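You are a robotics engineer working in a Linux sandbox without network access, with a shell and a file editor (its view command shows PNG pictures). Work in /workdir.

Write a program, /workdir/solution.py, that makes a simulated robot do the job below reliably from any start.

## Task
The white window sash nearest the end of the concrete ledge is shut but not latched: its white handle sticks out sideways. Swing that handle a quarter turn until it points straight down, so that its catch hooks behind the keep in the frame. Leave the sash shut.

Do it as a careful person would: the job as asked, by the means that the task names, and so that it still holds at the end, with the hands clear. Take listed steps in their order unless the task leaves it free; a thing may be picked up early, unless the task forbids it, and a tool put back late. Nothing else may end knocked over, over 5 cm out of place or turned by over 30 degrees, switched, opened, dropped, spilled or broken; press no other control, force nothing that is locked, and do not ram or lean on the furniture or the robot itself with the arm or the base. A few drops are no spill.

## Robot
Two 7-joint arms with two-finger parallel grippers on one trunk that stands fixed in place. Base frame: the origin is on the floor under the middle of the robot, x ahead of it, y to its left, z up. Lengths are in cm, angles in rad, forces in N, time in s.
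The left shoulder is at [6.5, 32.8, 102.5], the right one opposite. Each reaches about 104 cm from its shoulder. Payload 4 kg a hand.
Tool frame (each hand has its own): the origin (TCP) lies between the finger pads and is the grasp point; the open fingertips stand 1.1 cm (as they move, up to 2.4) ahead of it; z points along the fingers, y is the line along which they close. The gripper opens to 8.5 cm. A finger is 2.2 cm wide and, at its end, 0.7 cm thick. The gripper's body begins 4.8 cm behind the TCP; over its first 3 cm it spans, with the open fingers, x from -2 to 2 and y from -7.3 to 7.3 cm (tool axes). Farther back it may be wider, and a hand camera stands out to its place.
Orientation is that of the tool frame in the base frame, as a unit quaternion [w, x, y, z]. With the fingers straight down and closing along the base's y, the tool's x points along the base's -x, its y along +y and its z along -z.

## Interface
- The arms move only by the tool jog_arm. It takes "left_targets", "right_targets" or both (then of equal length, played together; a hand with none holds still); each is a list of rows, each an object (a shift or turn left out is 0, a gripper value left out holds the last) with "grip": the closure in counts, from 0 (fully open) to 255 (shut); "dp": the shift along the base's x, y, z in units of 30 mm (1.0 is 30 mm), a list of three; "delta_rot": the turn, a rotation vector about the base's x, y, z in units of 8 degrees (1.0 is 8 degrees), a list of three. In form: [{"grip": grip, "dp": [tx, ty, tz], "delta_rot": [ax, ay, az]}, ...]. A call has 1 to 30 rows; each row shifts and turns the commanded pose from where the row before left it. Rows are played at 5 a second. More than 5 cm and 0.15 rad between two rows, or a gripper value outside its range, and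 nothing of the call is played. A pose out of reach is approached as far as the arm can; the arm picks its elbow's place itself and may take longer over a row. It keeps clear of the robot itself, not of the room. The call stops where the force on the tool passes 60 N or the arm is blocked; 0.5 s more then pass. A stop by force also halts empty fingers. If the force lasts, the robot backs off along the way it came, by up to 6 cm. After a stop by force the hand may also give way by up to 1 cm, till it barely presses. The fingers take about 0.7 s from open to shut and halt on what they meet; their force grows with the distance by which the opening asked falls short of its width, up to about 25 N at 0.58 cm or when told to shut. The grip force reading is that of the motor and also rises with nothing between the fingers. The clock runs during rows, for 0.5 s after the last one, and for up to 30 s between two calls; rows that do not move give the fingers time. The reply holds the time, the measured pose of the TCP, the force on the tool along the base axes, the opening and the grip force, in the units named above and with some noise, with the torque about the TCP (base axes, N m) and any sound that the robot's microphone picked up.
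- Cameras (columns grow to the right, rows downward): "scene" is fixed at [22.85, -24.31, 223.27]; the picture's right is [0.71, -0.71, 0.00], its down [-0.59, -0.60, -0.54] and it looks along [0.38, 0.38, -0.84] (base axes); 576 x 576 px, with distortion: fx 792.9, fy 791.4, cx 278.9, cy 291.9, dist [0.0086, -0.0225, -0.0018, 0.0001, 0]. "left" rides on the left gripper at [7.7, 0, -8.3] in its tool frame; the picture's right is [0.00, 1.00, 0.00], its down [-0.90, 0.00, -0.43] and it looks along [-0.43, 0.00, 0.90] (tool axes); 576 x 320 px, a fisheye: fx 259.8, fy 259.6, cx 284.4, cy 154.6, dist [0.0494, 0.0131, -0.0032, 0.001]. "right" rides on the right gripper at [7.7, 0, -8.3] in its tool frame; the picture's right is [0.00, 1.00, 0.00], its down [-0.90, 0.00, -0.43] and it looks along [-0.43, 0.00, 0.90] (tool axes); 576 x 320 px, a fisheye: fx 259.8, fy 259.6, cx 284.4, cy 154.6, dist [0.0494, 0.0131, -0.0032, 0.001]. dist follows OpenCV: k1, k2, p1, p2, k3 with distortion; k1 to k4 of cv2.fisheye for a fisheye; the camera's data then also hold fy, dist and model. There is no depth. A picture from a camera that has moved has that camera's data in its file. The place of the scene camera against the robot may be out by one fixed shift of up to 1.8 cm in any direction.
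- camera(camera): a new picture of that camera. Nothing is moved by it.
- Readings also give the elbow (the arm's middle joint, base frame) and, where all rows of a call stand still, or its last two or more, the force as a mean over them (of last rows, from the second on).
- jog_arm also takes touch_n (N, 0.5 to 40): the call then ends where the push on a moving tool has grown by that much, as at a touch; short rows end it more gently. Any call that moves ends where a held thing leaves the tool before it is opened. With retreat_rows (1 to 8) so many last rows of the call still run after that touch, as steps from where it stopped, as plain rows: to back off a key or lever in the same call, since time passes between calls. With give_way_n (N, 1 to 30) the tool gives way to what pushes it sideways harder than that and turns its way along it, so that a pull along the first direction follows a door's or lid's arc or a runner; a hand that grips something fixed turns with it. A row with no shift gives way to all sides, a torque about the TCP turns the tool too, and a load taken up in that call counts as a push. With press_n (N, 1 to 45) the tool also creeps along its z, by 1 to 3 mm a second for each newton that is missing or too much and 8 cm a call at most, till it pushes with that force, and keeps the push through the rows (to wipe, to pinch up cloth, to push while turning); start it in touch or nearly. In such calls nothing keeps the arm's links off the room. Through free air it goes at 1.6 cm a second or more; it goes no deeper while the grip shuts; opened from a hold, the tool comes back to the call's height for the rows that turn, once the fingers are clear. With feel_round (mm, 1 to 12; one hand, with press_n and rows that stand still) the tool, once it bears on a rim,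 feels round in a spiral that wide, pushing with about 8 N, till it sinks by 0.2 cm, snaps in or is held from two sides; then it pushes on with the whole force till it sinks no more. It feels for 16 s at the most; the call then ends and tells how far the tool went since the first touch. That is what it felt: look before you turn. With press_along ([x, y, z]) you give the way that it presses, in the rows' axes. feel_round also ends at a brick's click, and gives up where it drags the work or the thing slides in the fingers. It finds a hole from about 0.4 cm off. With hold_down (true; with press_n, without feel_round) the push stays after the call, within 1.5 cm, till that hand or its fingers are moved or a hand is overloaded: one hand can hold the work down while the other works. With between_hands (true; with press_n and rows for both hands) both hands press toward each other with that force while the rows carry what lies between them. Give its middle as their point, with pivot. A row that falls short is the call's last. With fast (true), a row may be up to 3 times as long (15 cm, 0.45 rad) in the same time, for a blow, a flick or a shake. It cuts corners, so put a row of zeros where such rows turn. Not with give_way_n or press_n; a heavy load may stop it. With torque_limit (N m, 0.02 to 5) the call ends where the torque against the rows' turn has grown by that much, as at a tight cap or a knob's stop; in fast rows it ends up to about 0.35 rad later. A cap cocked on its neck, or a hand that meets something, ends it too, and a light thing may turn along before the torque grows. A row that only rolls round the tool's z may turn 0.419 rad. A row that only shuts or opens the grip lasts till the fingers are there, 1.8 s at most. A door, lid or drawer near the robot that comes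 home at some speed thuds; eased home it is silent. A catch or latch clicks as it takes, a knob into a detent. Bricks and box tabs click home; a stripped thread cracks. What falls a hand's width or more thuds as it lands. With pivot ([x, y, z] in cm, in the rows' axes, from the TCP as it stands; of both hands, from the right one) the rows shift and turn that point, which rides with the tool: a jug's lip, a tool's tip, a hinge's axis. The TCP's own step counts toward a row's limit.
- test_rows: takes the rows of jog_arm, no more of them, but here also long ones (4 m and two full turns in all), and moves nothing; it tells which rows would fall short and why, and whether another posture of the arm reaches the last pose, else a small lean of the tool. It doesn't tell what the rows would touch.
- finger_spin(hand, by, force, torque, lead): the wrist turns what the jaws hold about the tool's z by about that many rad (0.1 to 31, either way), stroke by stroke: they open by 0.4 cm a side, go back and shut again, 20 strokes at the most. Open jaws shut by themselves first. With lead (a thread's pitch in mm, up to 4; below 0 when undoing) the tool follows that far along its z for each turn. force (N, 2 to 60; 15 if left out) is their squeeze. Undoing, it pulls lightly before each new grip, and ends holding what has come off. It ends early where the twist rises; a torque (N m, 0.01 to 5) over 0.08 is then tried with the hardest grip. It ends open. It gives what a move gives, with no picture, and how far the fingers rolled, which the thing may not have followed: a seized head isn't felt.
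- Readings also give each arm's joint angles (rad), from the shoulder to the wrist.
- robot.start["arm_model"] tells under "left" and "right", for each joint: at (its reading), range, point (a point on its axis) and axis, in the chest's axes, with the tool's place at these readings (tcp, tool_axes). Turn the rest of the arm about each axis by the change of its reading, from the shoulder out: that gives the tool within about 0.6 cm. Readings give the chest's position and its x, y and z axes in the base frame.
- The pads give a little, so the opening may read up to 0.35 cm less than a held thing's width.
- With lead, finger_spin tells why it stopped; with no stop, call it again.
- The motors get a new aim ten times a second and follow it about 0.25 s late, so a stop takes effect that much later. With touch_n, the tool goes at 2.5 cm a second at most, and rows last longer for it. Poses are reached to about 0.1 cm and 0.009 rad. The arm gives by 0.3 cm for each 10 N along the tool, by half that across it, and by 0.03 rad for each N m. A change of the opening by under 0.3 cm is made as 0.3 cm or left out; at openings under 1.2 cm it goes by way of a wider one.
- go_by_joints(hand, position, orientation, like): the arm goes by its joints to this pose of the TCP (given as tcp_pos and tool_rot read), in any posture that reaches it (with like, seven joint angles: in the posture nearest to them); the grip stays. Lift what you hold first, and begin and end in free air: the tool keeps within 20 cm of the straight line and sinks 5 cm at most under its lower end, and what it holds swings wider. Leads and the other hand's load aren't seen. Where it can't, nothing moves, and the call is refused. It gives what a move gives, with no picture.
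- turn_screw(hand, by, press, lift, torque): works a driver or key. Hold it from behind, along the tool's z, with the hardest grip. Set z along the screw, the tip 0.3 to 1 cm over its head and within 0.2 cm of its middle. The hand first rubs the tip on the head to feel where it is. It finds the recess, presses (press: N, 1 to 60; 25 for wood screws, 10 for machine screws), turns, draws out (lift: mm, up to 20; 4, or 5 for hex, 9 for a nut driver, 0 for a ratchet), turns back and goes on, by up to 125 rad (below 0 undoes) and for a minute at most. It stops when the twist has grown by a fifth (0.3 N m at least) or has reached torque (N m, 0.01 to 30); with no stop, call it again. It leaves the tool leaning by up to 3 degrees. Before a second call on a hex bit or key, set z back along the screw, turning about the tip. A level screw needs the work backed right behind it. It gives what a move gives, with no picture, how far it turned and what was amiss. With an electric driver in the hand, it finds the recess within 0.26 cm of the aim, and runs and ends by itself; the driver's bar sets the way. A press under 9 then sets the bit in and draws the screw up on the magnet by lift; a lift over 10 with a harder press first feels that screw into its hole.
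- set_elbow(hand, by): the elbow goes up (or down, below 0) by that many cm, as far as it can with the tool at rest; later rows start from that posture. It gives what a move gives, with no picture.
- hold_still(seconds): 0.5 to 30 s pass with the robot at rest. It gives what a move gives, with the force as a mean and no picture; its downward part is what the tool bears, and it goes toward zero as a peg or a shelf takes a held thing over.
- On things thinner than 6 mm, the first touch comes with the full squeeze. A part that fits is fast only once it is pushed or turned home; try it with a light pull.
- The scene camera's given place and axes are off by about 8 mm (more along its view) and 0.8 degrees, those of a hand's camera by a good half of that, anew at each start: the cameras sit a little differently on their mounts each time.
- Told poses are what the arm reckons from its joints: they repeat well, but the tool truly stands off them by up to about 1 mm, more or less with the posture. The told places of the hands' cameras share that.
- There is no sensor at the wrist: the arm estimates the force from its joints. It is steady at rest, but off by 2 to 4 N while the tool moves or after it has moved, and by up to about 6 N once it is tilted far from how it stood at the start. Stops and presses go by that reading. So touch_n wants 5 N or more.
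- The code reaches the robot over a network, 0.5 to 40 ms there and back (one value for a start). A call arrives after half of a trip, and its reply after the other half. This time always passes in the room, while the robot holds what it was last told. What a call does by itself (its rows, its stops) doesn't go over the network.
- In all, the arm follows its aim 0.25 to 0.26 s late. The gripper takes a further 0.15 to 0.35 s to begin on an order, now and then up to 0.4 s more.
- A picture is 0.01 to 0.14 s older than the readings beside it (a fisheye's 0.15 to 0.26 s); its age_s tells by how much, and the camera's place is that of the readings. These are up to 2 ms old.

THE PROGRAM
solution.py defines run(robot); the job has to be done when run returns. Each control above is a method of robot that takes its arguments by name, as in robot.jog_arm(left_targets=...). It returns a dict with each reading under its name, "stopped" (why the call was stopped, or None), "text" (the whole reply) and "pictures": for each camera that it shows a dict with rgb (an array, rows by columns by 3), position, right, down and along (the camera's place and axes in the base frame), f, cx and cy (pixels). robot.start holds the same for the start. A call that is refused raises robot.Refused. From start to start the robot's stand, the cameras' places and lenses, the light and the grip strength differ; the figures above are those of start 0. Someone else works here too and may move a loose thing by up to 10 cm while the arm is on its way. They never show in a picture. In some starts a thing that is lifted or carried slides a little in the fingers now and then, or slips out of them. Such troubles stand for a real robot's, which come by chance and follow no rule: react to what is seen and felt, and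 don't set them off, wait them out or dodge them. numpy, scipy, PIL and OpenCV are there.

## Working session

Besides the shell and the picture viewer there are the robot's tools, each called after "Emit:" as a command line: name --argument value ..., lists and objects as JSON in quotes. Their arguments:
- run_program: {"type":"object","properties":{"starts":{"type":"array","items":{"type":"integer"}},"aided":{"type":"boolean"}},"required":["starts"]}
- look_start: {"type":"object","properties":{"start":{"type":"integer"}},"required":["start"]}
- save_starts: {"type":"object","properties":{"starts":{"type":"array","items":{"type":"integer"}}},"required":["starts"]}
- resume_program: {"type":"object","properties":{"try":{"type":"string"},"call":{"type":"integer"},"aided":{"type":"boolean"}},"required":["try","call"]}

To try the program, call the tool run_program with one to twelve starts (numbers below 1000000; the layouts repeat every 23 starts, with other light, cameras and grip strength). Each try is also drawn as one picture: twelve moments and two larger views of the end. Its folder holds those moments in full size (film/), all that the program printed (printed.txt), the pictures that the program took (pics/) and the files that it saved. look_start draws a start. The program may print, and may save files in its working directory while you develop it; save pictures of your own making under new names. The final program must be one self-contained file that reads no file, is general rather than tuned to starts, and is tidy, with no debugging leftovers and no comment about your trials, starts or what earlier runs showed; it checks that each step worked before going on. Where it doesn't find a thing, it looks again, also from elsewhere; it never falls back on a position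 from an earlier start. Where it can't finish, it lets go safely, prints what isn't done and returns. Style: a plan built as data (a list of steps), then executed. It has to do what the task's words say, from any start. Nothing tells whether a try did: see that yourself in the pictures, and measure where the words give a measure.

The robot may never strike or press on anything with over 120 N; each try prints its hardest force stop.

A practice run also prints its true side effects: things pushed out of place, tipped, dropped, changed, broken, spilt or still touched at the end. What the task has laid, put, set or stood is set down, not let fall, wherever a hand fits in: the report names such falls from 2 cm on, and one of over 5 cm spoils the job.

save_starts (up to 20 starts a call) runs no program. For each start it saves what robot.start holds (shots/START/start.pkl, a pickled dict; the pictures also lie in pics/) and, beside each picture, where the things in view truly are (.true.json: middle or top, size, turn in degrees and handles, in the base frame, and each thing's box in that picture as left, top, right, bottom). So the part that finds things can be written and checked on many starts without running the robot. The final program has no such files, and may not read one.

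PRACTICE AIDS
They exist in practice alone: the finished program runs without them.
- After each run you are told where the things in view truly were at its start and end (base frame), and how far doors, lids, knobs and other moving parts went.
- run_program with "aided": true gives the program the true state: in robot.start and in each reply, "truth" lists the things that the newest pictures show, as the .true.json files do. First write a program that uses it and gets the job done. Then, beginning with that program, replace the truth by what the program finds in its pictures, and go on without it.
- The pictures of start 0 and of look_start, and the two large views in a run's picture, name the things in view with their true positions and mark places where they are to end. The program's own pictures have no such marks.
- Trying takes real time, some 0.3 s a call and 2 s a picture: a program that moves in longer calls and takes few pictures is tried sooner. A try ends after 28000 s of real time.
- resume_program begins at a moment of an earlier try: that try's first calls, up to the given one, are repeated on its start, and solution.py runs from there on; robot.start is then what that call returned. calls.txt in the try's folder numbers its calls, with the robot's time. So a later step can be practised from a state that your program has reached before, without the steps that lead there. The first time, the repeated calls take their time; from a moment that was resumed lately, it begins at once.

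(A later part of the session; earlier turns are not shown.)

View /workdir/dev/m555.png

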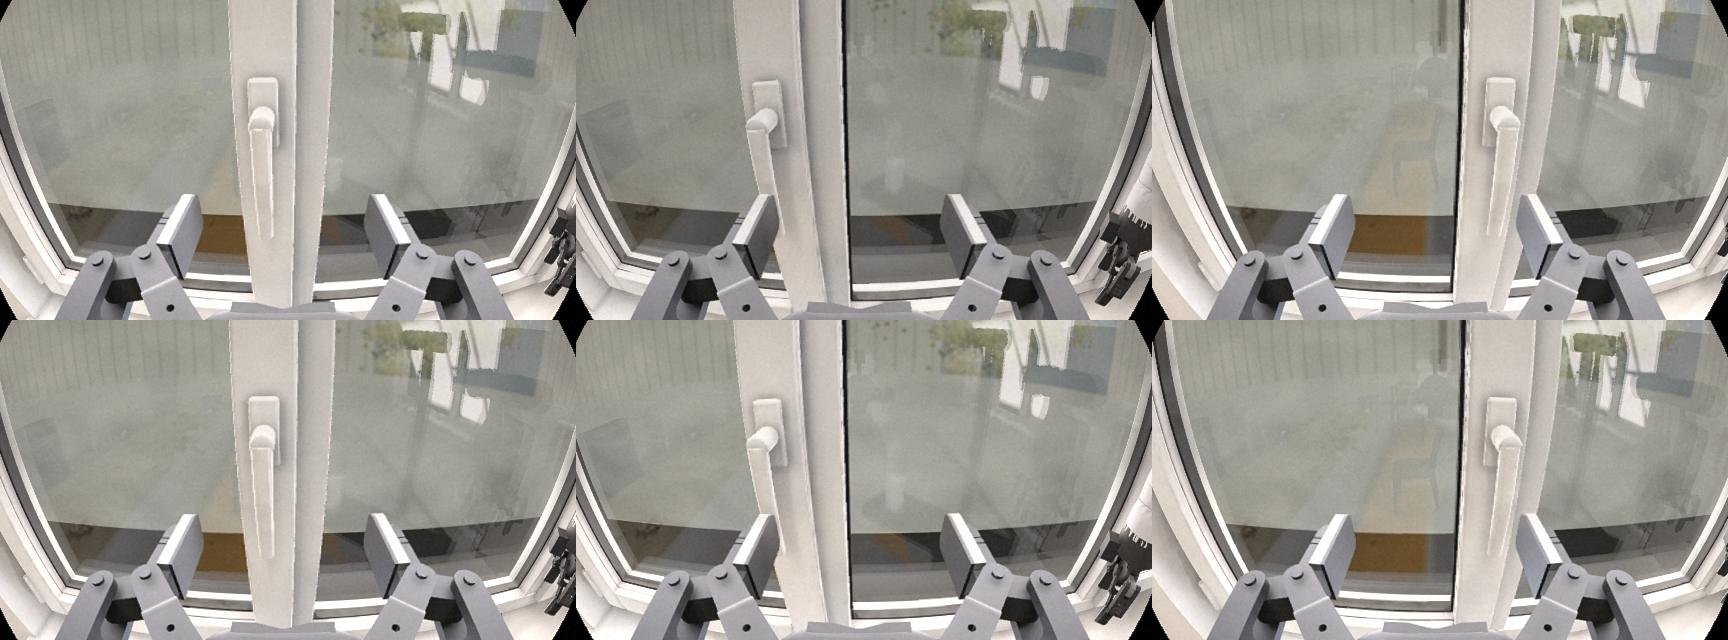

